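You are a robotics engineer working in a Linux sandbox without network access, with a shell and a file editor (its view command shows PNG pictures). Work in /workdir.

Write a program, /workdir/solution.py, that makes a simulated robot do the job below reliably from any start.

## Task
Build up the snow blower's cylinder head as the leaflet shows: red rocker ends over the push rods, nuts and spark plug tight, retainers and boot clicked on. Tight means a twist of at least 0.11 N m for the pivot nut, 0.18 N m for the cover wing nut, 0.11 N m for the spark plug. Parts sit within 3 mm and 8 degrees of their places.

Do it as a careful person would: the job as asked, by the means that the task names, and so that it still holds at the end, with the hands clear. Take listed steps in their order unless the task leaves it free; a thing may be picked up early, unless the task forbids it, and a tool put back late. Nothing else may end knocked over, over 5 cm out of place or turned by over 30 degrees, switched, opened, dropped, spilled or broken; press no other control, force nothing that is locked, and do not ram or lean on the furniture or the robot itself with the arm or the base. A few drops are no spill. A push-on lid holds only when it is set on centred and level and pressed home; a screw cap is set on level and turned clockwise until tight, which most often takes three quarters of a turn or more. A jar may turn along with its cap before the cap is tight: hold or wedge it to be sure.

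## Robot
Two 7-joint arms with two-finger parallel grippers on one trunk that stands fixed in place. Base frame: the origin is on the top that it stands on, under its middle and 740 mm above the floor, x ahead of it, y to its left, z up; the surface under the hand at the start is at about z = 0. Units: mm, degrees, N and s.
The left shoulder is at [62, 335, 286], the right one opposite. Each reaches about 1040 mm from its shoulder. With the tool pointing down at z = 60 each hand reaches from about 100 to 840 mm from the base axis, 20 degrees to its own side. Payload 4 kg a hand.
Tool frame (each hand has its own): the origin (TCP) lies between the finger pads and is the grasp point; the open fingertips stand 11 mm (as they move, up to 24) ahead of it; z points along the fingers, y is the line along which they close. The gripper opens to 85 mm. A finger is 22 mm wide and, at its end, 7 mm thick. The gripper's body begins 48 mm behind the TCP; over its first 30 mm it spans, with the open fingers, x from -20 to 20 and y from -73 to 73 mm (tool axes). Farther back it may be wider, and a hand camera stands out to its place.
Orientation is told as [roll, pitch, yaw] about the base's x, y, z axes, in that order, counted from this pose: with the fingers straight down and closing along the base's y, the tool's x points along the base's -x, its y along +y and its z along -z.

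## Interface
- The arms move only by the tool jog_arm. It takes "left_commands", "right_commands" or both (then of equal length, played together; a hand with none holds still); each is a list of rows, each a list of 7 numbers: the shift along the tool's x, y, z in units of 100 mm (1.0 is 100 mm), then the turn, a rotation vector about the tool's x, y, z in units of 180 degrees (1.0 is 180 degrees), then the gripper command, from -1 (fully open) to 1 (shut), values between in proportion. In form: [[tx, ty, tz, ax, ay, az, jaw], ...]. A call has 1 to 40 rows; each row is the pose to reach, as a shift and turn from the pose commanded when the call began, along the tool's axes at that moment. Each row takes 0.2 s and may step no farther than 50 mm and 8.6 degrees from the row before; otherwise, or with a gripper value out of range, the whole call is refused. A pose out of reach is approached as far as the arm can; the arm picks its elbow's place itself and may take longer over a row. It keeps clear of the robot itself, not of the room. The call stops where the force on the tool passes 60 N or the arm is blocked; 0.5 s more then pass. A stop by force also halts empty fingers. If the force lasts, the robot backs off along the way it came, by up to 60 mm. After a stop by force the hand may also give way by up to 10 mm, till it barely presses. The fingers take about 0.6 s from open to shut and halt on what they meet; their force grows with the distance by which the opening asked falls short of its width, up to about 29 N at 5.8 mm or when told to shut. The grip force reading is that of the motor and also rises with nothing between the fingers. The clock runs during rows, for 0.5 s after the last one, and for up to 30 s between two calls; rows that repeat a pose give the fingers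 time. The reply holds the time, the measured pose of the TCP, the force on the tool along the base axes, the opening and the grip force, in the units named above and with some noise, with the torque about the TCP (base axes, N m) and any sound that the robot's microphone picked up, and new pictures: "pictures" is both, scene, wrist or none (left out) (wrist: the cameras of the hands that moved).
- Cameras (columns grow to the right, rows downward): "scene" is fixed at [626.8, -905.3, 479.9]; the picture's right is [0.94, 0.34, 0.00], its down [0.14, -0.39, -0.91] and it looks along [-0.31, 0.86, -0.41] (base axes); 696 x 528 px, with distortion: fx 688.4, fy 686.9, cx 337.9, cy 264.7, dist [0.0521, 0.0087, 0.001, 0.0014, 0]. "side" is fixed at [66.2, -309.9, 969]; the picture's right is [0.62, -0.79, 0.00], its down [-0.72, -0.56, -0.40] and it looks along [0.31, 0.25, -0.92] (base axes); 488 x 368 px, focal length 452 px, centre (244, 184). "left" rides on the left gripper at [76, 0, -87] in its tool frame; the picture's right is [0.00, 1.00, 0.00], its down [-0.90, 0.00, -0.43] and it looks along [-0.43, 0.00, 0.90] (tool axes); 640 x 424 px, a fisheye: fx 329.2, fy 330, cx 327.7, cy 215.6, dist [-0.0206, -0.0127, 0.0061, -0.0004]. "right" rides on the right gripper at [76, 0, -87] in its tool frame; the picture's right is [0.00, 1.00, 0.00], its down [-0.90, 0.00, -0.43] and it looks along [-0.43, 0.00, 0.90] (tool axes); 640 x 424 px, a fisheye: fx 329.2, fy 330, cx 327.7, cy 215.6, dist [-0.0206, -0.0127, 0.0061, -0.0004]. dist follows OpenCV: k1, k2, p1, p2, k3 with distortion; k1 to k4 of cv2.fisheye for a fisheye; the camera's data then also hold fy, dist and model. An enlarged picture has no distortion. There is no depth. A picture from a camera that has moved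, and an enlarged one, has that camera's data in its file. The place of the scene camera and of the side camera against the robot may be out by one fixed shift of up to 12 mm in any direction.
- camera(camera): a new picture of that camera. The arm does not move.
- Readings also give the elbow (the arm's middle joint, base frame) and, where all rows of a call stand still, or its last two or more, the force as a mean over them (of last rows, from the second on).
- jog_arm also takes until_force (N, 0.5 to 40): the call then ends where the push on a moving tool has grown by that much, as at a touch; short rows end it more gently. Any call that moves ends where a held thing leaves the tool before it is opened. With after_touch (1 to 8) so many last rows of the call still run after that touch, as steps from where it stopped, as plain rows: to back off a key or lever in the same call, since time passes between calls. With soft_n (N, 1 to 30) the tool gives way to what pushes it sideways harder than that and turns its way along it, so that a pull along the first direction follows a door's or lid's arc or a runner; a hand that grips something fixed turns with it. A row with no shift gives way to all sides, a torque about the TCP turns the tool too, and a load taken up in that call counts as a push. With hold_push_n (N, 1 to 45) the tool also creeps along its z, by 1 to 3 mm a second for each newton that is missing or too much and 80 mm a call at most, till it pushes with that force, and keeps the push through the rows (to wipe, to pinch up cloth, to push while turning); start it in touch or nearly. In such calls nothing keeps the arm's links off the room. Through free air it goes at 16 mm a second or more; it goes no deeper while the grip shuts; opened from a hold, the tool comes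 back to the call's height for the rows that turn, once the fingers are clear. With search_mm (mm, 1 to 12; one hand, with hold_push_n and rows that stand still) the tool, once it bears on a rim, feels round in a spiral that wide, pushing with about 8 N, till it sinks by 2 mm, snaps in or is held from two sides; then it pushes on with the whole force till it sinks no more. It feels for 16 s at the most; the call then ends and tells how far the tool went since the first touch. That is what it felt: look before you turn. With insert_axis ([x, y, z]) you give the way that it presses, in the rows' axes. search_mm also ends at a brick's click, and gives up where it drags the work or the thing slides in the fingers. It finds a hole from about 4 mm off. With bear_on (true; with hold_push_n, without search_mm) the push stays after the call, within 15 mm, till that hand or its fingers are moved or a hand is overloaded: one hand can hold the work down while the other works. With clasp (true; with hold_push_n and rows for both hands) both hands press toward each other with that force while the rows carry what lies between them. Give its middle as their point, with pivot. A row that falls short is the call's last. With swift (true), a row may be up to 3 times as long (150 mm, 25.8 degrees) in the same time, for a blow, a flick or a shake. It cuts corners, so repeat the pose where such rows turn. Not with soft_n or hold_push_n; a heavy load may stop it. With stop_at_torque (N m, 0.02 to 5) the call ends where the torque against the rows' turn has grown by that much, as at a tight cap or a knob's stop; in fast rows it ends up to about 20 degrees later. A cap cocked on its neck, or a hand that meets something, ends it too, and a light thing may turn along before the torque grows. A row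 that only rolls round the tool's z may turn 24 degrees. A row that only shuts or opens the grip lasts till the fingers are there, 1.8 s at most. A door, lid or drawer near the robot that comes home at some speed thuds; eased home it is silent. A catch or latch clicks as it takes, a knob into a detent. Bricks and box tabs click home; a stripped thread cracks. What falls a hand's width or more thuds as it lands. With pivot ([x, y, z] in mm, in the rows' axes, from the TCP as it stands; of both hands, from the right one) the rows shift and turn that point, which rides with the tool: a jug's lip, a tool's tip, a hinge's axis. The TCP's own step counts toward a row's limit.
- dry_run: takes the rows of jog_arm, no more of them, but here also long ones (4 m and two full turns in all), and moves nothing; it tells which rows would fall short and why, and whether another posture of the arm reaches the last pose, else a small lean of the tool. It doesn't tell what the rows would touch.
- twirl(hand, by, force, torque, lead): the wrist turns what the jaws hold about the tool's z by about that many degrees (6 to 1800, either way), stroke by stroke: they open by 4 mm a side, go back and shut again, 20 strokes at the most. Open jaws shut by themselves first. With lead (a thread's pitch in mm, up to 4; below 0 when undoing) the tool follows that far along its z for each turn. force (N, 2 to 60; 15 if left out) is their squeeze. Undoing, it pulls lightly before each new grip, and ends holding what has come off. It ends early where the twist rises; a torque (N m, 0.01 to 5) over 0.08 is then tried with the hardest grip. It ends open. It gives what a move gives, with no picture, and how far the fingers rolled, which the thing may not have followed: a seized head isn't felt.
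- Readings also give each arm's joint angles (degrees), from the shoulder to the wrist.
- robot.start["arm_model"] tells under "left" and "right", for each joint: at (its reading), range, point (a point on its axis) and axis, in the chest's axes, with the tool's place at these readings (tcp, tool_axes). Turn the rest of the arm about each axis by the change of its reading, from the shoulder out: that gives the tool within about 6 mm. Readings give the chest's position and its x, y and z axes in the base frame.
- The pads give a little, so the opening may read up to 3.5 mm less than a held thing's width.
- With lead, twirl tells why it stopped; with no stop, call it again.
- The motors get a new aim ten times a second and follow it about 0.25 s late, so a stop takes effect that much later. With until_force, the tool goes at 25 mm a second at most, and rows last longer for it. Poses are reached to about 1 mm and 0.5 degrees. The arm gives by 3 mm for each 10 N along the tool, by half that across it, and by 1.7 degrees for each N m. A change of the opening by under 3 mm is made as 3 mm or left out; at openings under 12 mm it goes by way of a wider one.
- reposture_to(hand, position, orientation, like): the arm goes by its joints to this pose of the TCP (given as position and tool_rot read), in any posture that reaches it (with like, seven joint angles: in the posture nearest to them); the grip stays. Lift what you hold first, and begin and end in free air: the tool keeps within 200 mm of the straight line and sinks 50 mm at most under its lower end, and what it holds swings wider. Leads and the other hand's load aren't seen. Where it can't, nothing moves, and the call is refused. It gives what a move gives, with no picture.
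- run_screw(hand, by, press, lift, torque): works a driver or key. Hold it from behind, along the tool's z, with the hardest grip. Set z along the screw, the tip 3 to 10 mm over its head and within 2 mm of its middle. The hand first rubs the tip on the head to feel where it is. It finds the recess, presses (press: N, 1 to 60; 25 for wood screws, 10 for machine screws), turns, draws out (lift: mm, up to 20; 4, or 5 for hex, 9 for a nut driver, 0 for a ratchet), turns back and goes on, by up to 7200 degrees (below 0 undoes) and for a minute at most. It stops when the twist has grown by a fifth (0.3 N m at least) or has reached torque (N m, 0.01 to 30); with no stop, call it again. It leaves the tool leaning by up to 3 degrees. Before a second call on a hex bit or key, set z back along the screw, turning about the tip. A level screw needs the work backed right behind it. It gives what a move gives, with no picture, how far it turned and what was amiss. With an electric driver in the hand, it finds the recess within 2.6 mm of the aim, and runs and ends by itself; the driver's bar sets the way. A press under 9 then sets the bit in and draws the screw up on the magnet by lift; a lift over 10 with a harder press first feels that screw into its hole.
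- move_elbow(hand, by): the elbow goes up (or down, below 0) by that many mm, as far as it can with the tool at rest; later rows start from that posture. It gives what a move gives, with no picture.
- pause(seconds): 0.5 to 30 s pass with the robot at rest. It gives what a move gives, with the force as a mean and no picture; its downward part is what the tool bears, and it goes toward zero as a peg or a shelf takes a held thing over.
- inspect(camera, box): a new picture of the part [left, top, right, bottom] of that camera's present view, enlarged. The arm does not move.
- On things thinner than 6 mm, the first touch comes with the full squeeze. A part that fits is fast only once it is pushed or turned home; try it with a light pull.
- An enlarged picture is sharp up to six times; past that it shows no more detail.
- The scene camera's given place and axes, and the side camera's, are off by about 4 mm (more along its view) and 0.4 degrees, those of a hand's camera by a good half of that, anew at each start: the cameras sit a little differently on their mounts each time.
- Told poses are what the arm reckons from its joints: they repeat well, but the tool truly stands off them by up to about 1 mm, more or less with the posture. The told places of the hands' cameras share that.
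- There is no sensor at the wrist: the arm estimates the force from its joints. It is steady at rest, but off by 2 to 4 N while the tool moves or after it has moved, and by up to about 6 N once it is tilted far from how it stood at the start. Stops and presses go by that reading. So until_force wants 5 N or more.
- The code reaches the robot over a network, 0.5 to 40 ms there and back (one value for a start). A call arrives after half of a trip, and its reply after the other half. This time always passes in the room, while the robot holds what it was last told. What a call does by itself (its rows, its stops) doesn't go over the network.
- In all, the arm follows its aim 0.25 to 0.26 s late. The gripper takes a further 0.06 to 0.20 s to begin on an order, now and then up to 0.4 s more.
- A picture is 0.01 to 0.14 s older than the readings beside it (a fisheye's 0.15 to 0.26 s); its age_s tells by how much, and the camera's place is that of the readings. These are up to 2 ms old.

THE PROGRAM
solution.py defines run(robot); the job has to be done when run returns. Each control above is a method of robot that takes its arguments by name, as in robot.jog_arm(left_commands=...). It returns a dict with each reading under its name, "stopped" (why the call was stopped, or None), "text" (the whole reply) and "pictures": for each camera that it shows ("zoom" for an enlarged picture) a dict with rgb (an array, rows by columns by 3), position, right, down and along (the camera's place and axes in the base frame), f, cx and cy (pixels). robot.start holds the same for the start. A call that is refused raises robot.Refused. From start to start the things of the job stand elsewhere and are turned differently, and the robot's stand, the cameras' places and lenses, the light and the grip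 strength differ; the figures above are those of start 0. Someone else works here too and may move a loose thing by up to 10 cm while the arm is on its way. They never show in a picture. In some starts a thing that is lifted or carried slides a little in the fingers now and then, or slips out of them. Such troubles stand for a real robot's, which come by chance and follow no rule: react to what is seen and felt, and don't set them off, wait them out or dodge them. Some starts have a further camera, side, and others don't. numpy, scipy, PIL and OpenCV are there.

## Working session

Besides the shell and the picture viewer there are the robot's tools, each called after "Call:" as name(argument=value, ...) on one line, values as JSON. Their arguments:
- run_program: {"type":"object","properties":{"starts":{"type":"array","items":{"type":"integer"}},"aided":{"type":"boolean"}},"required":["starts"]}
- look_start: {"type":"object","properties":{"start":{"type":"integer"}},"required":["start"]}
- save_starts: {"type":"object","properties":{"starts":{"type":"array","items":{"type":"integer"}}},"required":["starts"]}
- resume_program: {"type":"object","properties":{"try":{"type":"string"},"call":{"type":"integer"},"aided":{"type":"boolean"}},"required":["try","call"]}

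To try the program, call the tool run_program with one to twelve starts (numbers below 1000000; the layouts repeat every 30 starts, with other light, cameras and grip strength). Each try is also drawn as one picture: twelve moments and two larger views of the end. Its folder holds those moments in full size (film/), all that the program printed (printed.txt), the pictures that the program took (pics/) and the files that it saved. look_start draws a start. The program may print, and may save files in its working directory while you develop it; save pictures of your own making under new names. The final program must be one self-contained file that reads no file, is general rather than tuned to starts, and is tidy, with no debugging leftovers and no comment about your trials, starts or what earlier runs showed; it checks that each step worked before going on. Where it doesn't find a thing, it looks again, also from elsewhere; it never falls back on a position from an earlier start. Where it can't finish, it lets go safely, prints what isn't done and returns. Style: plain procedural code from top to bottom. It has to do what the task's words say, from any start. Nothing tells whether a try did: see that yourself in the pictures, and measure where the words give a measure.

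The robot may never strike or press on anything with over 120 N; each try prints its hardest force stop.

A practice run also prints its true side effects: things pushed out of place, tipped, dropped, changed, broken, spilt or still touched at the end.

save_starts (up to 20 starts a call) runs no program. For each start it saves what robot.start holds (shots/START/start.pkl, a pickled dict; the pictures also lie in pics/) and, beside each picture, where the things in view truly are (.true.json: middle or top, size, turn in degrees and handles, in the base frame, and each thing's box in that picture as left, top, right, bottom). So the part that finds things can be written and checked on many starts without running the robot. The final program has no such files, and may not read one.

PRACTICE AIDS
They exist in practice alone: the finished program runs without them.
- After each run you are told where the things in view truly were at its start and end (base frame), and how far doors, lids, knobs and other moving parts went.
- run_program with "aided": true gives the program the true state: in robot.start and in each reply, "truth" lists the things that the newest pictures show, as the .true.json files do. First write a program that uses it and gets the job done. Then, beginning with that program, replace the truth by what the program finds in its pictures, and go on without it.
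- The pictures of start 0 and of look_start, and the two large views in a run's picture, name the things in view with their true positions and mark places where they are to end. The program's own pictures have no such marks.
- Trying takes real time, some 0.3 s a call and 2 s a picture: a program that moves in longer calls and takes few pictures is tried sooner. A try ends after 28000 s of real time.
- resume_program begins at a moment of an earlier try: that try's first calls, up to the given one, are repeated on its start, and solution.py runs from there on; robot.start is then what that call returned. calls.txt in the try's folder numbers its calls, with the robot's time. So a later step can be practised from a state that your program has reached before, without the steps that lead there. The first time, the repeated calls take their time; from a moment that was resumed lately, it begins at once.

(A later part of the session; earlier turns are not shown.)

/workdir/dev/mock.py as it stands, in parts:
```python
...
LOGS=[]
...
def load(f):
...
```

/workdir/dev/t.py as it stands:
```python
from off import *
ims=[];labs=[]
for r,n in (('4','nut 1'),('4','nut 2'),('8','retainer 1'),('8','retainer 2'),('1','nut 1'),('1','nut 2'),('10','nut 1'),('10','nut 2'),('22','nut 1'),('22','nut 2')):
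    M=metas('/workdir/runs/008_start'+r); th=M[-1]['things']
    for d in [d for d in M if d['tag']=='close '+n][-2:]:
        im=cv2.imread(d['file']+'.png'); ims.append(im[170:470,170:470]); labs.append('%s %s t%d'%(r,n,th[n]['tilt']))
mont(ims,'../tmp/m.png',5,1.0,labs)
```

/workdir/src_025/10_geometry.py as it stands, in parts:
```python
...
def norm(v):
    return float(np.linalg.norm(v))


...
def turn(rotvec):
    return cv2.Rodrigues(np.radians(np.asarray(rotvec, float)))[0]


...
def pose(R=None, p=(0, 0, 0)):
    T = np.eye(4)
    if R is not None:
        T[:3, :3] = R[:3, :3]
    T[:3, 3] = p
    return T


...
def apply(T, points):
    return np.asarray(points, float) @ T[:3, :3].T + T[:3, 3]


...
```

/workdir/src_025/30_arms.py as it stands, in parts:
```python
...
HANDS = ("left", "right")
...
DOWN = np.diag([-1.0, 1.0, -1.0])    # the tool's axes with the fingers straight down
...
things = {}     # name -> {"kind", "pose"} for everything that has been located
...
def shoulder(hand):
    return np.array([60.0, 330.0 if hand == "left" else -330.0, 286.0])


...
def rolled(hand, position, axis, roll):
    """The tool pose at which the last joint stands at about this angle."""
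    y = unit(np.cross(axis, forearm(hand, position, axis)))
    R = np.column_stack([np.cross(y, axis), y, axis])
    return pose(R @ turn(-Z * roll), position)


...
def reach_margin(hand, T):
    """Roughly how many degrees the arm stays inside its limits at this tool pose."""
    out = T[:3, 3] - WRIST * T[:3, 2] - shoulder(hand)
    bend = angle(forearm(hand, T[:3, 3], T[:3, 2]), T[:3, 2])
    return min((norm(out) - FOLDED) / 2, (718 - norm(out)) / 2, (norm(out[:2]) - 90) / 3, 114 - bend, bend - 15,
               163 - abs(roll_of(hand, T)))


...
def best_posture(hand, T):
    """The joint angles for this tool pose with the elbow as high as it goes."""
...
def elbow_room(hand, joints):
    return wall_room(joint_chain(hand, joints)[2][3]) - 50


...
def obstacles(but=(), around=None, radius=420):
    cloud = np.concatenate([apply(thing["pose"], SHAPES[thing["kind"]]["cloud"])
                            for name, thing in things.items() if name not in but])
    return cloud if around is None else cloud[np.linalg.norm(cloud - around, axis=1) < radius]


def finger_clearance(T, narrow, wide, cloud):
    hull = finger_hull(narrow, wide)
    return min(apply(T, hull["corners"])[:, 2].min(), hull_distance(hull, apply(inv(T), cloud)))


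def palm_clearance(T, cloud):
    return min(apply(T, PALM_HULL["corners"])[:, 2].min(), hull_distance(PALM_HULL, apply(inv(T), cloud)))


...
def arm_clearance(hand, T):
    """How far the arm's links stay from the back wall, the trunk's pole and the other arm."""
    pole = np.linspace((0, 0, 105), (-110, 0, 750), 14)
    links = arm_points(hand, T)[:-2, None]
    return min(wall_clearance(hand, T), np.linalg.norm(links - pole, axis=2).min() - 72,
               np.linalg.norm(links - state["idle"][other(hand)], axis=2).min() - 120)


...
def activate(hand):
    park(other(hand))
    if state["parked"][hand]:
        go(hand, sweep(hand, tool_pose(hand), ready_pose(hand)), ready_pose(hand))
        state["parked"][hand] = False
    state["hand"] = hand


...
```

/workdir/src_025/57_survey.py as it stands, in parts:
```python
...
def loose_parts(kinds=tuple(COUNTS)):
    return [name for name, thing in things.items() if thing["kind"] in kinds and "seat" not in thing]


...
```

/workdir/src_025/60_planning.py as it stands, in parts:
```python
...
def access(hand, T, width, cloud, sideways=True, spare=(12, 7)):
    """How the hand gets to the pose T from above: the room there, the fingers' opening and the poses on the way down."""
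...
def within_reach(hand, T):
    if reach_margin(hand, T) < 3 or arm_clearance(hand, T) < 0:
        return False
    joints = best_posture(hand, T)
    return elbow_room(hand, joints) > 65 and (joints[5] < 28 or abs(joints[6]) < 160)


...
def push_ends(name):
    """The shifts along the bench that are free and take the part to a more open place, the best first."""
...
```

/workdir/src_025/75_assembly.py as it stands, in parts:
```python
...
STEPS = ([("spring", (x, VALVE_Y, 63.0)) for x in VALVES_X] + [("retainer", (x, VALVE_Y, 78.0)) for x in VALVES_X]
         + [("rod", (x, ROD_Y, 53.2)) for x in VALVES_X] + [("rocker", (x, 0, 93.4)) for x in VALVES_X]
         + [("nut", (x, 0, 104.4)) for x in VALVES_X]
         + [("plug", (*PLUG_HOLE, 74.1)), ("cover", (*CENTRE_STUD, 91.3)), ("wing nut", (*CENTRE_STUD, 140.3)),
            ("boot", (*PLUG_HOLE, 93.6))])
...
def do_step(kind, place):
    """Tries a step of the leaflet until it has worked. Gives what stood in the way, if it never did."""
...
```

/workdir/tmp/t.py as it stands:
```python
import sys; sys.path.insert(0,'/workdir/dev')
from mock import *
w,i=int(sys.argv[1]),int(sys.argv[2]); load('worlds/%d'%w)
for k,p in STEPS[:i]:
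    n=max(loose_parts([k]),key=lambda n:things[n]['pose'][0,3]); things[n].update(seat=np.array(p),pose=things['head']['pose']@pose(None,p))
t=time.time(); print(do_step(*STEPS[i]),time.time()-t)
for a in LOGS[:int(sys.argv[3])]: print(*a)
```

View /workdir/tmp/m.png

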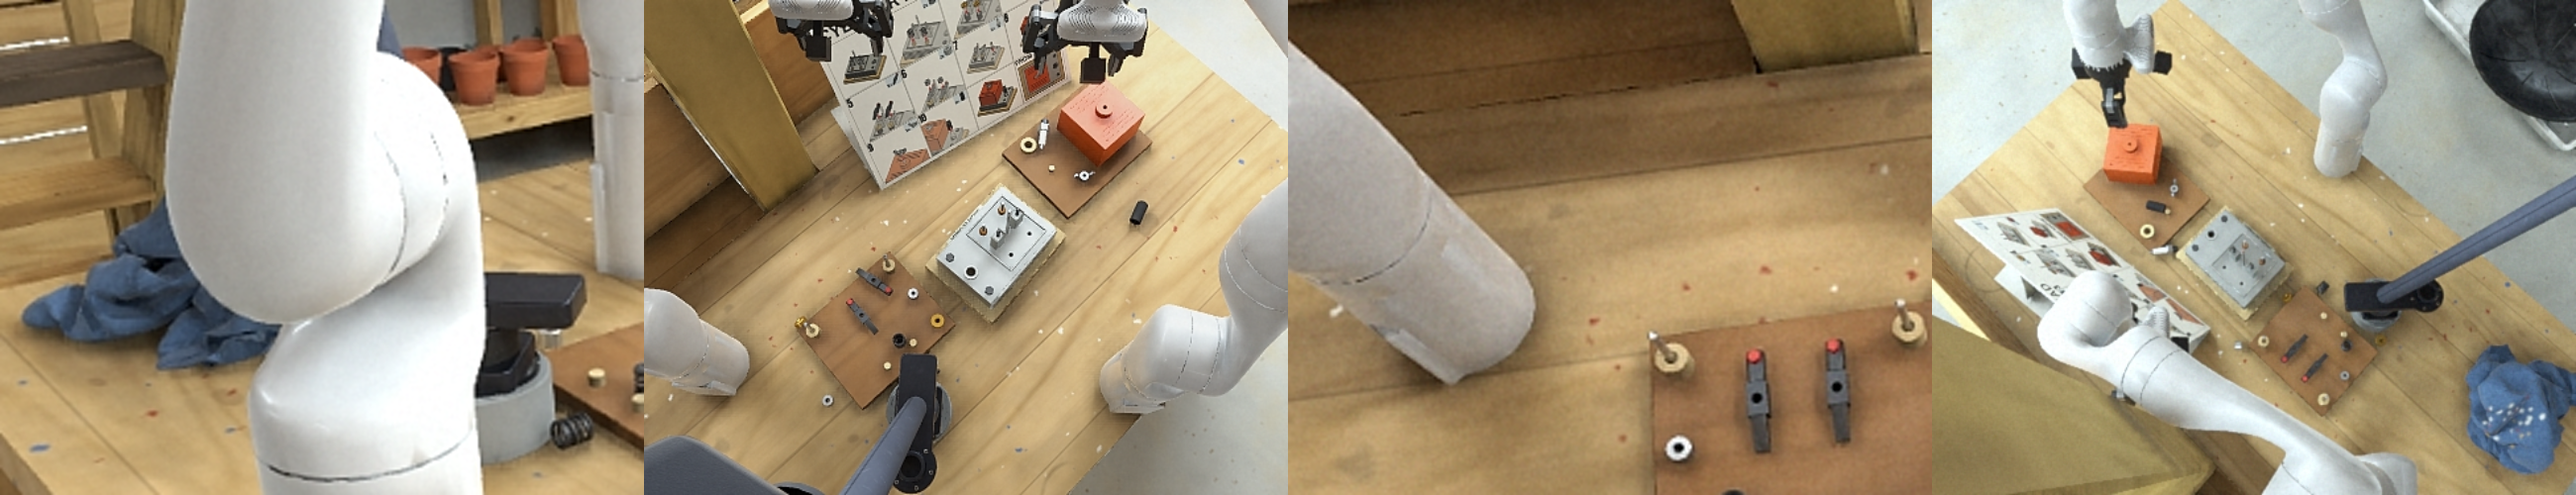

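```bash
cd /workdir/dev; export OMP_NUM_THREADS=1; cat > ../tmp/wp.py <<'E'
import sys; sys.path.insert(0,'/workdir/dev')
from mock import *
import collections
w,name=sys.argv[1:3]; load('worlds/'+w)
middle = things[name]["pose"][:3, 3]
others, everything = obstacles([name], middle), obstacles((), middle)
turns = [((yaw,tilt,spin),turn(Z * yaw) @ turn(Y * tilt) @ turn(Z * spin) @ DOWN) for tilt in (0, 25, 45,60)
         for yaw in range(0, 360, 15) for spin in (range(0,360,45) if tilt else (0,))]
ends=push_ends(name); print('ends',[(round(np.degrees(np.arctan2(s[1],s[0]))),round(norm(s))) for s in ends])
for hand in HANDS:
    activate(hand); c=collections.Counter(); ok=[]
    for k,R in turns:
        T=pose(R,middle+Z*8-R[:,2]*24)
        r='reach' if reach_margin(hand,T)<3 else 'arm' if arm_clearance(hand,T)<0 else 'elbow' if not within_reach(hand,T) else 'palm' if palm_clearance(T,others)<6 else 'finger' if finger_clearance(T,0,0,others)<1.2 else 'way' if not access(hand,T,0,others,spare=(0,)) else 'ok'
        c[r]+=1
        if r=='ok': ok.append(k)
    print(hand,dict(c),ok)
E
python3 ../tmp/wp.py 4 'spring 2'; python3 ../tmp/wp.py 13 'retainer 2'
```

```text
ends [(-75, 70), (-90, 70), (-60, 70), (-60, 60), (-90, 60), (-75, 60), (-105, 70), (-45, 70), (-105, 60), (-60, 50), (-45, 60), (-90, 50), (-75, 50), (-45, 50), (-120, 70), (-105, 50), (-45, 40), (-60, 40), (-120, 60), (-90, 40), (-75, 40), (-30, 40), (-30, 50), (-30, 60), (-30, 70), (-105, 40), (-30, 30), (-120, 50), (-15, 30), (-45, 30), (0, 20), (-15, 20), (-60, 30), (-120, 40), (15, 20), (-90, 30), (-75, 30), (-30, 20), (-105, 30), (-45, 20), (-120, 30), (-60, 20)]
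left {'palm': 200, 'reach': 186, 'way': 5, 'arm': 149, 'elbow': 25, 'ok': 11, 'finger': 24} [(0, 45, 45), (0, 45, 90), (0, 45, 225), (0, 45, 270), (15, 45, 180), (300, 45, 45), (300, 45, 180), (315, 45, 45), (330, 45, 45), (345, 45, 45), (345, 45, 225)]
right {'palm': 236, 'reach': 207, 'way': 7, 'arm': 114, 'elbow': 12, 'ok': 8, 'finger': 16} [(0, 45, 45), (0, 45, 90), (0, 45, 225), (0, 45, 270), (0, 45, 315), (15, 45, 180), (15, 45, 315), (345, 45, 225)]
ends [(120, 70), (135, 70), (105, 70), (150, 70), (120, 60), (135, 60), (165, 70), (90, 70), (105, 60), (150, 60), (165, 60), (135, 50), (120, 50), (165, 50), (90, 60), (150, 50), (105, 50), (150, 40), (165, 40), (135, 40), (120, 40), (180, 60), (180, 70), (90, 50), (150, 30), (180, 50), (105, 40), (165, 30), (135, 30), (150, 20), (180, 40), (90, 40), (135, 20), (120, 30), (165, 20), (180, 30), (105, 30), (120, 20), (-165, 50), (180, 20), (105, 20), (90, 30), (-165, 60), (-165, 40)]
left {'arm': 113, 'reach': 228, 'palm': 204, 'finger': 18, 'ok': 15, 'elbow': 22} [(150, 25, 90), (150, 25, 135), (135, 45, 90), (135, 45, 135), (135, 45, 180), (135, 45, 225), (135, 45, 270), (135, 45, 315), (150, 45, 90), (150, 45, 135), (150, 45, 180), (150, 45, 225), (150, 45, 315), (165, 45, 135), (165, 45, 315)]
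right {'arm': 164, 'reach': 172, 'palm': 186, 'finger': 30, 'ok': 33, 'way': 1, 'elbow': 14} [(30, 25, 225), (45, 25, 0), (45, 25, 90), (45, 25, 135), (45, 25, 180), (45, 25, 225), (45, 25, 270), (45, 25, 315), (60, 25, 0), (60, 25, 45), (60, 25, 90), (60, 25, 135), (60, 25, 180), (60, 25, 225), (60, 25, 270), (60, 25, 315), (75, 25, 45), (75, 25, 90), (75, 25, 135), (75, 25, 180), (75, 25, 225), (75, 25, 270), (75, 25, 315), (90, 25, 45), (90, 25, 90), (90, 25, 135), (90, 25, 180), (90, 25, 225), (90, 25, 270), (90, 25, 315), (30, 45, 0), (165, 45, 135), (150, 60, 0)]
```

```bash
cd /workdir/dev; export OMP_NUM_THREADS=1; timeout 200 python3 ../tmp/t.py 21 7 24 | cut -c1-250; cd ..; grep -n -B12 -A3 "no free way" runs/025_start121/log.txt | cut -c1-260; grep -B8 -A1 "no free way" runs/025_start135/log.txt | cut -c1-260
```

```text
there is no free way for the right hand 13.59992265701294
examine rocker 2 0.8 (array([212.27, 159.02,   6.22]), array([ 0.02, -0.05, -1.  ]))
PLAN rocker 2 ('left', 3, array([ -0.79,  -0.  ,   0.61,  -5.57,   0.  ,  -1.  ,   0.  ,   0.  ,   0.61,  -0.  ,   0.79, -18.03]), np.float64(3.1), np.float64(1.3))
reposture right [ 22. -18.  28.  78.  36.  76. -17.] [-29. -13.   0.  77.  13.  69.  -0.]
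standoff 0.6 [0. 0. 0. 0. 0. 0.]
gap 72 72
in hand 0.6 [ 0. -0.  0. -0.  0. -0.]
examine rocker 2 0.8 (array([ 284.29, -286.57,    6.85]), array([ 0.94, -0.34,  0.  ]))
PLAN rocker 2 ('right', 2, array([  0.26,  -0.  ,   0.97, -12.84,  -0.  ,  -1.  ,   0.  ,   0.  ,   0.97,  -0.  ,  -0.26,   3.38]), np.float64(1.5), np.float64(1.3))
standoff 0.6 [0. 0. 0. 0. 0. 0.]
gap 72 72
SWING right [ -9.   7. -13. 118.  -5.  69. -22.] [ 46.  25. -13. 145.  71.  72. 174.]
TROUBLE there is no free way for the right hand
in hand 0.6 [ 0. -0. -0. -0.  0. -0.]
examine rocker 2 0.8 (array([ 284.29, -286.57,    6.85]), array([ 0.94, -0.34,  0.  ]))
PLAN rocker 2 ('right', 2, array([  0.26,  -0.  ,   0.97, -12.84,  -0.  ,  -1.  ,   0.  ,   0.  ,   0.97,  -0.  ,  -0.26,   3.38]), np.float64(1.5), np.float64(1.3))
standoff 0.6 [0. 0. 0. 0. 0. 0.]
gap 72 72
SWING right [-11.   7. -15. 118.  -5.  69. -22.] [ 46.  25. -13. 145.  71.  72. 174.]
TROUBLE there is no free way for the right hand
in hand 0.6 [ 0.  0. -0. -0. -0. -0.]
examine rocker 2 0.8 (array([ 284.29, -286.57,    6.85]), array([ 0.94, -0.34,  0.  ]))
PLAN rocker 2 ('right', 2, array([  0.26,  -0.  ,   0.97, -12.84,  -0.  ,  -1.  ,   0.  ,   0.  ,   0.97,  -0.  ,  -0.26,   3.38]), np.float64(1.5), np.float64(1.3))
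standoff 0.6 [0. 0. 0. 0. 0. 0.]
gap 72 72
510-#293 jog_arm right {'right_commands': 1} t 473.5 p [273.9, 18.5, 20.5] r [0.3, -14.7, -132.8] F [-2.1, 0.1, 1.5] T [0.04, -0.15, 0.21] g 71.8 25.8 q [55, 46, -2, 98, -1, 50, -9] 
511-gap 71.8 72
512-#294 jog_arm right {'right_commands': 2, 'until_force': 16} t 474.5 p [272.9, 17.4, 32.1] r [-0.2, -15.0, -133.2] F [-1.6, -0.1, -0.8] T [0.05, 0.01, 0.14] g 71.8 25.9 q [55, 45, -2, 98, -1, 51, -9] 
513-#295 jog_arm right {'right_commands': 4} t 475.8 p [273.3, 18.0, 64.9] r [-0.1, -15.0, -133.2] F [-1.0, -1.1, -0.4] T [0.19, 0.06, 0.03] g 71.8 26.0 q [55, 42, -3, 97, -1, 56, -9] 
514-#296 jog_arm right {'right_commands': 19} t 480.8 p [91.5, -95.0, 270.9] r [1.0, 34.0, -139.6] F [-0.7, 1.0, -0.3] T [-0.19, 0.04, -0.26] g 71.8 26.0 q [80, -18, -34, 135, 29, 54, -90] 
515-reposture right [ 80. -18. -34. 135.  29.  54. -90.] [ 129.  -14.    0.  136.   38.   64. -108.]
516-#297 reposture_to right {'position': [91.5, -95.0, 270.9], 'like': [129.2633743358147, -14.106547462288752, 0.0, 136.14882106068166, 38.388569578950765, 64.25383117756876, -108.29433158952872], 'orientation': [1.0000000000000013, 34.00000000000002, -139.59
517-#298 jog_arm right {'right_commands': 3} t 484.5 p [64.8, -114.4, 271.9] r [6.9, 41.9, -130.5] F [-2.2, 1.7, -0.8] T [-0.36, -0.12, -0.49] g 71.8 26.2 q [128, -9, -20, 138, 39, 71, -121] 
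518-reposture right [ 128.   -9.  -20.  138.   39.   71. -121.] [ 152.   -9.    0.  139.   40.   74. -125.]
519-#299 reposture_to right {'position': [64.8, -114.4, 271.9], 'like': [151.89310126608316, -8.707204845154232, 0.0, 138.56353176334545, 40.282123386027166, 74.08304917247514, -124.92959265637882], 'orientation': [6.899999999999991, 41.90000000000001, -130.49
520-#300 jog_arm right {'right_commands': 2} t 486.9 p [64.8, -114.3, 272.0] r [6.9, 41.9, -130.5] F [-2.0, 0.9, -0.4] T [-0.32, -0.12, -0.43] g 71.8 25.7 q [146, -9, -5, 138, 40, 73, -124] 
521-SWING right [ 146.   -9.   -5.  138.   40.   73. -124.] [127.  32. -66. 138.  41.  94. 172.]
522:TROUBLE there is no free way for the right hand
523-#301 jog_arm right {'right_commands': 3} t 488.4 p [64.8, -114.3, 272.0] r [6.9, 41.9, -130.5] F [-2.0, 1.0, -0.4] T [-0.3, -0.12, -0.42] g 71.8 25.7 q [146, -9, -5, 138, 40, 73, -124] 
524-#302 jog_arm right {'right_commands': 7} t 490.7 p [126.4, -112.0, 250.1] r [-4.7, 31.7, 179.9] F [-2.2, -0.3, -0.7] T [-0.13, -0.14, -0.05] g 71.8 25.3 q [127, -5, 10, 133, 34, 67, -133] 
525-reposture right [ 127.   -5.   10.  133.   34.   67. -133.] [ 116.   -4.    0.  132.   33.   67. -133.]
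gap 71.5 72
#245 jog_arm right {'right_commands': 2, 'until_force': 16} t 431.9 p [275.3, 22.5, 32.3] r [0.2, -14.9, -129.3] F [0.3, -1.0, -0.7] T [0.25, 0.09, -0.17] g 71.5 28.4 q [50, 46, -12, 96, 9, 53, -15] 
#246 jog_arm right {'right_commands': 4} t 433.2 p [275.8, 23.3, 65.4] r [-0.2, -15.2, -128.7] F [0.6, 0.4, 0.3] T [0.04, 0.27, -0.13] g 71.5 28.4 q [49, 43, -13, 95, 8, 58, -14] 
#247 jog_arm right {'right_commands': 26} t 439.3 p [323.8, -443.8, 213.0] r [0.0, 55.1, 99.8] F [-0.2, -0.9, -0.6] T [-0.09, 0.2, -0.03] g 71.5 28.3 q [55, 21, 30, 139, 54, 56, -150] 
reposture right [  55.   21.   30.  139.   54.   56. -150.] [  32.   20.    0.  138.   57.   65. -158.]
#248 reposture_to right {'position': [323.8, -443.8, 213.0], 'like': [31.717112184447075, 19.798229845379893, 0.0, 138.41515133979127, 56.86768699654548, 65.31324464601346, -157.73064614734568], 'orientation': [6.3611093629270335e-15, 55.10000000000001, 99.8]}
#249 jog_arm right {'right_commands': 2} t 442.4 p [324.0, -444.0, 226.5] r [-0.1, 55.1, 99.8] F [0.7, 0.5, 0.7] T [-0.03, 0.35, -0.42] g 71.5 28.3 q [32, 17, 1, 137, 56, 67, -154] 
SWING right [  32.   17.    1.  137.   56.   67. -154.] [ 28.  26. -17. 145.  66.  75. 174.]
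TROUBLE there is no free way for the right hand
#250 jog_arm right {'right_commands': 3} t 443.5 p [323.9, -444.0, 226.3] r [0.0, 55.1, 99.9] F [0.7, 0.5, 0.7] T [-0.03, 0.35, -0.44] g 71.5 28.6 q [32, 17, 1, 138, 56, 67, -154] 
```

```bash
cd /workdir/dev; export OMP_NUM_THREADS=1; cat > ../tmp/t3.py <<'E'
import sys; sys.path.insert(0,'/workdir/dev')
import mock
from mock import *
w=sys.argv[1]; load('worlds/'+w)
for i,(k,p) in enumerate(STEPS):
    LOGS.clear(); t=time.time(); r=do_step(k,p); print(i,k,r,round(time.time()-t),[(a[0],a[1],a[2] and a[2][:2]) if a[0]=='PLAN' else a[:2] for a in LOGS if a[0] in('PLAN','TROUBLE','SWING')],flush=True)
E
timeout 330 python3 ../tmp/t3.py 16 | cut -c1-300
```

```text
0 spring None 2 [('PLAN', 'spring 1', ('right', 1))]
1 spring None 3 [('PLAN', 'spring 2', ('right', 1))]
2 retainer None 2 [('PLAN', 'retainer 1', ('right', 1))]
3 retainer None 3 [('PLAN', 'retainer 2', ('right', 1))]
4 rod None 2 [('PLAN', 'rod 1', ('right', 1))]
5 rod None 3 [('PLAN', 'rod 2', ('right', 1))]
6 rocker None 1 [('PLAN', 'rocker 1', ('right', 1))]
7 rocker None 2 [('PLAN', 'rocker 2', ('right', 1))]
8 nut None 3 [('PLAN', 'nut 1', ('right', 1))]
9 nut None 3 [('PLAN', 'nut 2', ('right', 1))]
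```

```bash
cd /workdir/dev; export OMP_NUM_THREADS=1; timeout 100 python3 t_why.py 16:plug 8:plug; cat > ../tmp/t4.py <<'E'
import sys; sys.path.insert(0,'/workdir/dev')
import mock,cProfile,pstats,signal
from mock import *
w,i=int(sys.argv[1]),int(sys.argv[2]); load('worlds/%d'%w)
for k,p in STEPS[:i]:
    n=max(loose_parts([k]),key=lambda n:things[n]['pose'][0,3]); things[n].update(seat=np.array(p),pose=things['head']['pose']@pose(None,p))
_mb=mock.move_by
def mb(hand,name,P,seats,moves,memo,choices=6):
    t=time.time(); r=_mb(hand,name,P,seats,moves,memo,choices)
    if choices==6 or time.time()-t>2: print(hand,moves,choices,P[:3,3],P[:3,2],bool(r),memo['tries'],round(time.time()-t,1),flush=True)
    return r
mock.move_by=mb
def h(*a): raise KeyboardInterrupt
signal.signal(signal.SIGALRM,h); signal.alarm(int(sys.argv[3]))
pr=cProfile.Profile(); pr.enable()
try: print(do_step(*STEPS[i]))
except KeyboardInterrupt: pass
pr.disable(); pstats.Stats(pr).sort_stats('cumtime').print_stats(16)
E
python3 ../tmp/t4.py 16 10 150 | cut -c1-170
```

```text
16 plug 1 [ 502. -257.   22.] up [ 1.   -0.01  0.01] low 12.0 [(0, 'large board'), (7, 'wing nut 1'), (26, 'cover 1'), (87, 'leaflet')]  | left {'reach': 3744, 'finger': 1058, 'way': 10, 'own': 28, 'arm': 610, 'palm': 60} ok 12 [(12, 15), (12, 30), (12, 45)] | right {'finger': 1514, 'palm': 1503, 'reach': 1706, 'own': 43, 'arm': 632, 'way': 6} ok 19 [(12, 15), (12, 30), (12, 45), (12, 60)]
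8 plug 1 [ 553. -208.   22.] up [ 0.5  -0.87  0.  ] low 12.4 [(2, 'large board'), (7, 'cover 1'), (56, 'leaflet'), (96, 'wing nut 1')]  | left {'reach': 3547, 'arm': 867, 'way': 30, 'finger': 872, 'palm': 44, 'own': 1} ok 16 [(12, 0), (12, 15), (12, 30)] | right {'finger': 800, 'arm': 1151, 'palm': 1239, 'reach': 1719, 'way': 6, 'own': 2} ok 38 [(12, 0), (12, 15), (12, 30), (12, 45)]
right 1 6 [ 502.18 -256.88   22.24] [-0.   -1.    0.01] False 25 0.3
left 1 6 [ 502.18 -256.88   22.24] [-0.   -1.    0.01] False 25 0.0
right 2 6 [ 502.18 -256.88   22.24] [-0.   -1.    0.01] False 25 0.4
left 2 6 [ 502.18 -256.88   22.24] [-0.   -1.    0.01] False 25 0.2
right 1 1 [ 369.53 -398.55   29.8 ] [0. 0. 1.] False 25 4.3
left 1 1 [242.12  39.82  41.6 ] [ 0. -0.  1.] False 24 5.2
right 1 1 [242.12  39.82  41.6 ] [ 0. -0.  1.] False 24 4.0
left 1 1 [ 129.04 -158.21   29.8 ] [0. 0. 1.] False 23 4.9
right 1 1 [ 440.27 -497.52   29.8 ] [0. 0. 1.] False 22 3.7
left 1 1 [ 468.45 -158.1    29.8 ] [-0.  0.  1.] False 21 5.0
right 1 1 [ 468.45 -158.1    29.8 ] [-0.  0.  1.] False 21 4.9
left 1 1 [ 411.87 -101.55   29.8 ] [-0.  0.  1.] False 20 5.3
right 1 1 [ 411.87 -101.55   29.8 ] [-0.  0.  1.] False 20 4.8
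left 2 1 [ 369.53 -398.55   10.  ] [-0.94  0.35  0.  ] False 19 44.6
right 1 1 [ 525.13 -525.78   29.8 ] [-0. -0.  1.] False 16 3.4
right 2 1 [ 369.53 -398.55   10.  ] [-0.49  0.87  0.  ] False 15 4.0
right 2 1 [ 369.53 -398.55   10.  ] [-0.51 -0.86  0.  ] False 12 6.6
right 2 1 [ 440.27 -497.52   10.  ] [-0.49  0.87  0.  ] False 10 6.0
right 2 1 [ 440.27 -497.52   10.  ] [-0.94 -0.34  0.  ] False 9 4.3
right 2 1 [ 525.13 -525.78   10.  ] [-0.94  0.35  0.  ] False 8 3.6
right 2 1 [ 440.27 -497.52   10.  ] [-0.17  0.99  0.  ] False 7 5.1
left 2 1 [ 440.27 -497.52   10.  ] [-0.17  0.99  0.  ] False 7 2.2
right 2 1 [ 369.53 -398.55   10.  ] [-0.18 -0.98  0.  ] False 6 6.1
right 2 1 [ 525.13 -525.78   10.  ] [-1.    0.01  0.  ] False 5 4.7
right 2 1 [ 440.27 -497.52   10.  ] [-0.51 -0.86  0.  ] False 4 8.4
right 2 1 [ 525.13 -525.78   10.  ] [-0.49  0.87  0.  ] False 3 2.0
right 2 1 [ 525.13 -525.78   10.  ] [-0.94 -0.34  0.  ] False 2 6.7
right 3 6 [ 502.18 -256.88   22.24] [-0.   -1.    0.01] False 0 132.6
right 2 1 [ 411.87 -101.55   10.  ] [-0.49  0.87  0.  ] False 25 8.6
right 2 1 [ 411.87 -101.55   10.  ] [-0.76  0.65  0.  ] False 24 3.9
         115467271 function calls (115448683 primitive calls) in 150.000 seconds

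   Ordered by: cumulative time
   List reduced from 349 to 16 due to restriction <16>

   ncalls  tottime  percall  cumtime  percall filename:lineno(function)
     62/6    0.002    0.000  283.062   47.177 /workdir/dev/../tmp/t4.py:8(mb)
        1    0.000    0.000  150.000  150.000 /workdir/src/75_assembly.py:353(fit_part)
        1    0.000    0.000  150.000  150.000 /workdir/src/75_assembly.py:328(next_move)
        1    0.000    0.000  150.000  150.000 /workdir/src/60_planning.py:235(plan_move)
     62/6    0.385    0.006  149.546   24.924 /workdir/src/60_planning.py:202(move_by)
21325/3548    0.012    0.000  144.368    0.041 {built-in method builtins.any}
   555/58    0.580    0.001  138.059    2.380 /workdir/src/60_planning.py:182(rest_for)
    83/62    0.000    0.000  129.383    2.087 /workdir/src/60_planning.py:195(<genexpr>)
     3053    0.917    0.000   70.517    0.023 /workdir/src/60_planning.py:80(access)
     3317    0.016    0.000   52.748    0.016 {built-in method builtins.all}
    91454    0.145    0.000   51.508    0.001 /workdir/src/60_planning.py:100(within_reach)
    17429    0.048    0.000   47.781    0.003 /workdir/src/60_planning.py:93(<genexpr>)
   137201    0.946    0.000   40.217    0.000 /workdir/src/30_arms.py:87(reach_margin)
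    41714   15.324    0.000   36.357    0.001 /workdir/src/30_arms.py:177(hull_distance)
   167194    0.515    0.000   30.371    0.000 /workdir/src/30_arms.py:82(roll_of)
   167298    1.254    0.000   29.463    0.000 /workdir/src/30_arms.py:75(rolled)
```

```bash
cd /workdir/dev; export OMP_NUM_THREADS=1; cat > ../tmp/t5.py <<'E'
import sys; sys.path.insert(0,'/workdir/dev')
from mock import *
for w in range(30):
    load('worlds/%d'%w); H=things['head']['pose']
    o=[]
    for p in ((66,0),(-48,-30),(-48,30)):
        q=apply(H,(*p,100)); o.append(round(norm((q-shoulder('right'))[:2])))
    print(w,H[:2,3].round(),o,end=' | ')
load('worlds/16'); H=things['head']['pose']; print()
for hand in HANDS:
  activate(hand)
  for z in (100,130,160,185,220,260):
    T=rolled(hand,apply(H,(66,0,z)),-Z,0); print(hand,z,T[:3,3].round(),round(reach_margin(hand,T),1),round(arm_clearance(hand,T)),best_posture(hand,T).round(),round(elbow_room(hand,best_posture(hand,T))))
E
python3 ../tmp/t5.py
```

```text
0 [ 354. -170.] [359, 294, 354] | 1 [ 358. -239.] [345, 267, 325] | 2 [ 441. -149.] [360, 459, 477] | 3 [ 399. -136.] [325, 440, 439] | 4 [ 268. -112.] [302, 338, 280] | 5 [ 353. -170.] [358, 294, 353] | 6 [ 331. -350.] [255, 266, 318] | 7 [ 353. -203.] [263, 352, 376] | 8 [318. -75.] [305, 395, 419] | 9 [ 336. -183.] [336, 273, 333] | 10 [303. -58.] [430, 313, 323] | 11 [ 400. -129.] [381, 440, 385] | 12 [ 369. -151.] [413, 338, 300] | 13 [283. -99.] [326, 296, 355] | 14 [266. -99.] [318, 283, 343] | 15 [ 368. -225.] [321, 365, 308] | 16 [ 285. -211.] [191, 296, 308] | 17 [210. -31.] [374, 285, 340] | 18 [ 397. -263.] [310, 396, 351] | 19 [ 362. -231.] [353, 270, 327] | 20 [ 383. -219.] [277, 384, 395] | 21 [ 375. -116.] [322, 414, 437] | 22 [ 386. -305.] [388, 300, 271] | 23 [ 354.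 -170.] [359, 295, 354] | 24 [ 270. -110.] [242, 359, 344] | 25 [ 396. -124.] [333, 432, 450] | 26 [ 358. -173.] [402, 298, 285] | 27 [ 387. -136.] [320, 416, 436] | 28 [ 357. -257.] [347, 255, 309] | 29 [ 354. -170.] [359, 295, 354] | 
left 100 [ 236. -256.  102.] 46.7 71 [73. 51.  0. 65.  0. 64.  0.] 240
left 130 [ 236. -256.  132.] 43.4 73 [73. 49.  0. 62.  0. 68.  0.] 236
left 160 [ 236. -256.  162.] 39.3 79 [73. 48.  0. 60.  0. 72.  0.] 232
left 185 [ 236. -256.  187.] 35.5 81 [73. 47.  0. 57.  0. 76.  0.] 229
left 220 [ 236. -256.  222.] 29.4 87 [73. 46.  0. 53.  0. 81.  0.] 227
left 260 [ 236. -256.  262.] 21.4 92 [73. 45.  0. 47.  0. 88.  0.] 225
right 100 [ 236. -256.  102.] -9.2 281 [ 23.   9.   0. 148.  -0.  23.  -0.] 494
right 130 [ 236. -256.  132.] -0.3 281 [ 23.   3.   0. 144.  -0.  33.  -0.] 538
right 160 [ 236. -256.  162.] 9.6 282 [ 23.  -2.   0. 141.  -0.  42.  -0.] 574
right 185 [ 236. -256.  187.] 18.6 283 [ 23.  -6.   0. 138.  -0.  49.  -0.] 599
right 220 [ 236. -256.  222.] 32.0 285 [ 23. -10.   0. 133.  -0.  58.  -0.] 627
right 260 [ 236. -256.  262.] 33.6 287 [ 23. -14.   0. 127.  -0.  67.  -0.] 649
```

```bash
cd /workdir; show(){ awk -v a="=====STEP $2 " -v b="=====STEP $(($2+1)) " 'index($0,a){p=1} index($0,b){p=0} p' runs/025_start$1/log.txt | awk '/inspect -> /{printf "%s ",$4; next} !/^#/ || /\[\x27/' | grep -v "stroke\|alike\|reposture" | sed -E "s/ q \[[^]]*\]//; s/ T \[[^]]*\]//; s/ r \[[^]]*\]//; s/array//g; s/np.float64//g; s/  +/ /g" | cut -c1-200 | head -${3:-30}; }; show 149 11; show 131 0 12; show 146 1 12; show 127 12 16; show 135 6 8; show 135 7 12
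```

```text
=====STEP 11 cover t 1173.8 real 2128
examine cover 1 0.87 (([ 585.75, -370.6 , 51.48]), ([0., 0., 1.]))
PLAN cover 1 ('right', 1, ([-0.5 , -0.87, 0. , 0. , -0.87, 0.5 , 0. , 0. , -0. , 0. , -1. , 52.28]), 4.0, 4.0)
v140 standoff 0.67 [-0.45 0.15 0.06 0.07 0.07 0.1 ]
gap 30.0 29.6
v141 head 0.67 [ 1.17 -0.91 0. 0. 0. -0.01]
v142 in hand 0.65 [0.09 0.25 0. 0.1 0.49 0.07]
v143 head 0.67 [-0.86 0.64 0. 0. 0. -0.01]
line up 9.5 0.3
landed 0.23
v144 head 0.63 [-0.53 -2.44 0. 0. 0. 0.13]
v145 on seat cover 1 0.64 [-1.29 2.26 0.58] 0.1 180
TROUBLE the cover is not on its seat
v148 head again 0.7 [ 0.6 2.84 0. 0. 0. -0.18]
v149 head 0.74 [ 0.13 -0.44 0. 0. 0. 0.13]
v150 on seat cover 1 0.66 [-0.39 0.45 0.04] 0.1 180
CHECKPOINT 12 695
=====STEP 0 spring t 79.3 real 159
examine spring 1 0.77 (([155.82, -46.79, 22.79]), ([0., 0., 1.]))
PLAN spring 1 ('right', 1, ([ 0.97, -0.26, 0. , 0. , -0.26, -0.97, 0. , 0. , 0. , 0. , -1. , 19.34]), 4.0, 1.6)
v018 standoff 0.67 [-0.16 -0.26 -0.04 -0.15 0.04 0.04]
gap 20.0 20
v019 head 0.66 [ 0.16 0.02 0. 0. 0. -0.05]
v020 in hand 0.68 [ -0.38 0.35 0.74 0.97 -10. 0.18]
v021 head 0.68 [-0.19 -0.19 0. 0. 0. 0.09]
line up -4.3 9.9
TROUBLE the spring has slid too far in the fingers
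v022 in hand 0.65 [-0.18 0.04 0.36 0.19 0.21 0.07]
examine spring 1 0.81 (([246.83, 11.98, 22.45]), ([-0., -0., 1.]))
=====STEP 1 spring t 132.5 real 266
examine spring 2 0.88 (([231.66, -35.17, 23.13]), ([-0., 0., 1.]))
PLAN spring 2 ('right', 1, ([-0. , 1. , 0. , 0. , 1. , 0. , 0. , 0. , 0. , 0. , -1. , 19.34]), 4.0, 1.6)
v026 standoff 0.66 [ 0.17 0.39 -0.11 -0.38 -0.08 0.04]
gap 20.4 20
v027 head 0.69 [ 0.51 -0.52 0. 0. 0. -0.04]
v028 in hand 0.65 [-1.67 0.13 2.34 -0.05 1.48 -0.25]
v029 head 0.71 [ 0.16 -0.57 0. 0. 0. 0.04]
line up 0.0 1.2
TROUBLE the spring has slid too far in the fingers
v030 in hand 0.66 [-0.67 -0. 0.36 0.04 -1.22 0.1 ]
examine spring 2 0.83 (([232.79, -27.78, 22.08]), ([-0., 0., 1.]))
=====STEP 12 wing nut t 1242.0 real 2211
examine wing nut 1 0.9 (([ 458.97, -345.32, 21.15]), ([0., 0., 1.]))
PLAN wing nut 1 ('right', 1, ([-0. , 1. , 0. , 0. , 1. , 0. , 0. , 0. , 0. , 0. , -1. , 22.51]), 4.0, 4.0)
v152 standoff 0.02 [ 0.08 -0.03 -0. -0.01 -0.01 -0.08]
TROUBLE the wing nut is not seen where it should be under the hand
examine wing nut 1 0.25 (([ 453.71, -337.36, 9.1 ]), ([-0., 0., 1.]))
forget wing nut 1 [ 458.97 -345.32 21.15]
TROUBLE the wing nut is not where it was seen
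v155 v156 board 0.7 [-1.21 0.89 0. 0. 0. -0.14]
site [ 505.97 -373.32] 10.0 [(1.08, 'wing nut')]
site [ 530.97 -242.32] 7.0 []
site [ 547.97 -237.32] 11.0 []
found wing nut 1 [ 504.03 -371.71 21.43] [-0. -0. 1.]
examine wing nut 1 0.88 (([ 504.3 , -372.06, 21.71]), ([ 0., -0., 1.]))
PLAN wing nut 1 ('right', 1, ([-0. , 1. , 0. , 0. , 1. , 0. , 0. , 0. , 0. , 0. , -1. , 22.51]), 4.0, 4.0)
v159 standoff 0.78 [-0.23 0.07 0.08 -0.02 0.01 -0.07]
=====STEP 6 rocker t 383.7 real 703
examine rocker 1 0.77 (([186.3 , -21.21, 19.33]), ([0., 0., 1.]))
PLAN rocker 1 ('left', 1, ([ 0. , -1. , 0. , 0. , -1. , -0. , 0. , 27. , 0. , -0. , -1. , 20.5]), 3.6, 3.8)
v074 standoff 0.04 [-1.41 0.31 -0.01 0.05 -0.06 -0.14]
TROUBLE the rocker is not seen where it should be under the hand
examine rocker 2 0.65 (([274.26, 19.31, 7.19]), ([ 0.63, 0.78, -0. ]))
PLAN rocker 2 ('right', 2, ([-0.26, 0. , -0.97, 12.84, 0. , 1. , 0. , 0. , 0.97, 0. , -0.26, 3.38]), (1.8), (1.3))
v077 standoff 0.7 [-0.86 1.05 0.23 0.21 0.01 0.34]
=====STEP 7 rocker t 512.7 real 932
v091 v092 examine rocker 1 0 True
forget rocker 1 [186.3 -21.21 19.33]
TROUBLE the rocker is not where it was seen
v093 v094 board 0.63 [-0.03 1.47 0. 0. 0. 0.19]
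site [135.3 -53.21] 34.0 [(1.08, 'rocker')]
found rocker 1 [134.43 -53.08 17.56] [-0. 0. 1.]
examine rocker 1 0.77 (([134.82, -52.54, 17.24]), ([0., 0., 1.]))
PLAN rocker 1 ('right', 1, ([ 0. , -1. , 0. , 0. , -1. , -0. , 0. , 27. , 0. , -0. , -1. , 20.5]), 1.5, 3.6)
v097 standoff 0.72 [-0.07 -0.09 0.46 0.36 -0.43 0.08]
gap 12.0 12
v098 head 0.67 [ 0.87 -0.12 0. 0. 0. -0.04]
```

```bash
cd /workdir; ls; wc -l src/*.py; cat dev/mk.sh; cat dev/full.py; cat dev/rec.py
```

```text
__pycache__
dev
pics
runs
shots
solution.py
src
src_019
src_022
src_023
src_025
start0
tmp
   182 src/10_geometry.py
   112 src/20_models.py
   474 src/30_arms.py
   127 src/40_cameras.py
   114 src/50_fitting.py
   248 src/55_finding.py
   360 src/57_survey.py
   309 src/60_planning.py
   219 src/70_handling.py
   406 src/75_assembly.py
    21 src/79_run.py
  2572 total
#!/bin/bash
# mk.sh exp.py [checkpoint.pkl]
cd /workdir
cat src/[1-7]*.py dev/rec.py $1 > solution.py
if [ -n "$2" ]; then python3 - "$2" >> solution.py <<'P'
import sys,base64,zlib,pickle
b=open(sys.argv[1],'rb').read(); print('CP=%r'%base64.b64encode(zlib.compress(b))); print('call',pickle.loads(b)[2],file=sys.stderr)
P
fi
python3 -m py_compile solution.py
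_do_step=do_step
def do_step(kind,place):
    i=STEPS.index((kind,place)); DBG['tag']='%d %s'%(i,kind); state['step']=i; checkpoint(i); log('=====STEP',i,kind,'t',state['reading']['clock'],'real',round(time.time()-DBG['t0']))
    return _do_step(kind,place)
_run=run
def run(robot):
    import traceback
    try:
        if 'CP' in globals():
            restore(robot)
            for kind,place in STEPS[state['step']:globals().get('UPTO',14)]:
                t=do_step(kind,place)
                if t: print('FAILED',t); break
            leave()
        else: _run(robot)
    except Exception: traceback.print_exc(); log(traceback.format_exc())
    print('real',round(time.time()-DBG['t0']),'cpu',round(time.process_time()),'views',DBG['n'],'troubles',sum('TROUBLE' in l for l in open('log.txt')))


# ---- development only
import pickle, time
DBG={'n':0,'t0':time.time(),'tag':''}
_make_view=make_view
def make_view(picture,hand,tool,gap):
    v=_make_view(picture,hand,tool,gap); DBG['n']+=1; v['id']=DBG['n']
    name='v%03d'%DBG['n']; cv2.imwrite(name+'.png',picture['rgb'][:,:,::-1])
    pickle.dump(dict(pic={k:x for k,x in picture.items() if k!='rgb'},hand=hand,tool=tool,gap=gap,tag=DBG['tag'],grip=state.get('grip'),held=dict(state['held']),gain=state.get('gain'),mount=dict(state['mount']),clock=state['reading'].get('clock'),
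        things={k:{a:b for a,b in t.items() if a!='views'} for k,t in things.items()},bench=state.get('bench'),truth=DBG.get('truth')),open(name+'.pkl','wb'))
    return v
LOG=open('log.txt','w',buffering=1)
def log(*a,fit=None):
    print(*a,file=LOG)
    if fit:
        kind,T,views,covers=fit
        for v in views:
            im=v['rgb'][:,:,::-1].copy(); sh=SHAPES[kind]
            for p in pixels(v,apply(T,sh['points'][outline(sh,T,v,covers)])): cv2.circle(im,tuple(np.round(p*8).astype(int).tolist()),9,(0,255,0),-1,cv2.LINE_AA,3)
            cv2.imwrite('o%03d.jpg'%v['id'],im)
            d=pickle.load(open('v%03d.pkl'%v['id'],'rb')); d['fit']=(kind,T); pickle.dump(d,open('v%03d.pkl'%v['id'],'wb'))
np.set_printoptions(precision=2,suppress=True,linewidth=220)
_control=control
def control(name,**kw):
    DBG['calls']=DBG.get('calls',0)+1
    if time.time()-DBG['t0']>5600: raise RuntimeError('dev time cap')
    try: r=_control(name,**kw)
    except Exception as e:
        log('#%d'%DBG['calls'],name,'REFUSED',e); raise
    if r.get('truth'): DBG['truth']=r['truth']
    h=kw.get('hand') or kw.get('camera') or ('left' if 'left_commands' in kw else 'right' if 'right_commands' in kw else state['hand'])
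    ex=[l for l in r['text'].split('\n') if not l.startswith(('clock','left_','right_','chest ','stops so far','hardest press')) and 'times; it has' not in l and 'joints allow a turn' not in l]
    opt={k:(len(v) if k.endswith('commands') else v) for k,v in kw.items() if k not in('hand','camera','box')}
    if name=='inspect': log('#%d'%DBG['calls'],'inspect -> v%03d'%(DBG['n']+1),DBG['tag'])
    elif h+'_position' in r: log('#%d'%DBG['calls'],name,h,opt,'t',r['clock'],'p',r[h+'_position'],'r',r[h+'_tool_rot'],'F',r[h+'_contact_force'],'T',r[h+'_torque'],'g',r[h+'_finger_gap'],r[h+'_grasp_force'],'q',[round(x) for x in r[h+'_joint angles']],[e.replace('the force on the tool changed by as much as was asked; the commanded pose now lies on the row\'s line, as far along as the tool got','TOUCH') for e in ex] or '')
    else: log('#%d'%DBG['calls'],name,ex)
    return r
import base64, zlib
def checkpoint(tag):
    S={k:v for k,v in state.items() if k not in('robot','reading','lens')}
    S['lens']={h:{**{k:x for k,x in state['lens'][h].items() if k!='rgb'},'shape':state['lens'][h]['rgb'].shape} for h in HANDS}
    Th={k:{a:b for a,b in t.items() if a!='views'} for k,t in things.items()}
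    pickle.dump((S,Th,DBG['calls'],DBG['n']),open('cp_%s.pkl'%tag,'wb')); log('CHECKPOINT',tag,DBG['calls'])
def restore(robot):
    S,Th,DBG['calls'],DBG['n']=pickle.loads(zlib.decompress(base64.b64decode(CP)))
    for h in HANDS: S['lens'][h]['rgb']=np.zeros(S['lens'][h].pop('shape'),np.uint8)
    state.clear(); state.update(S); things.clear(); things.update(Th); state.update(robot=robot,reading=robot.start)
```

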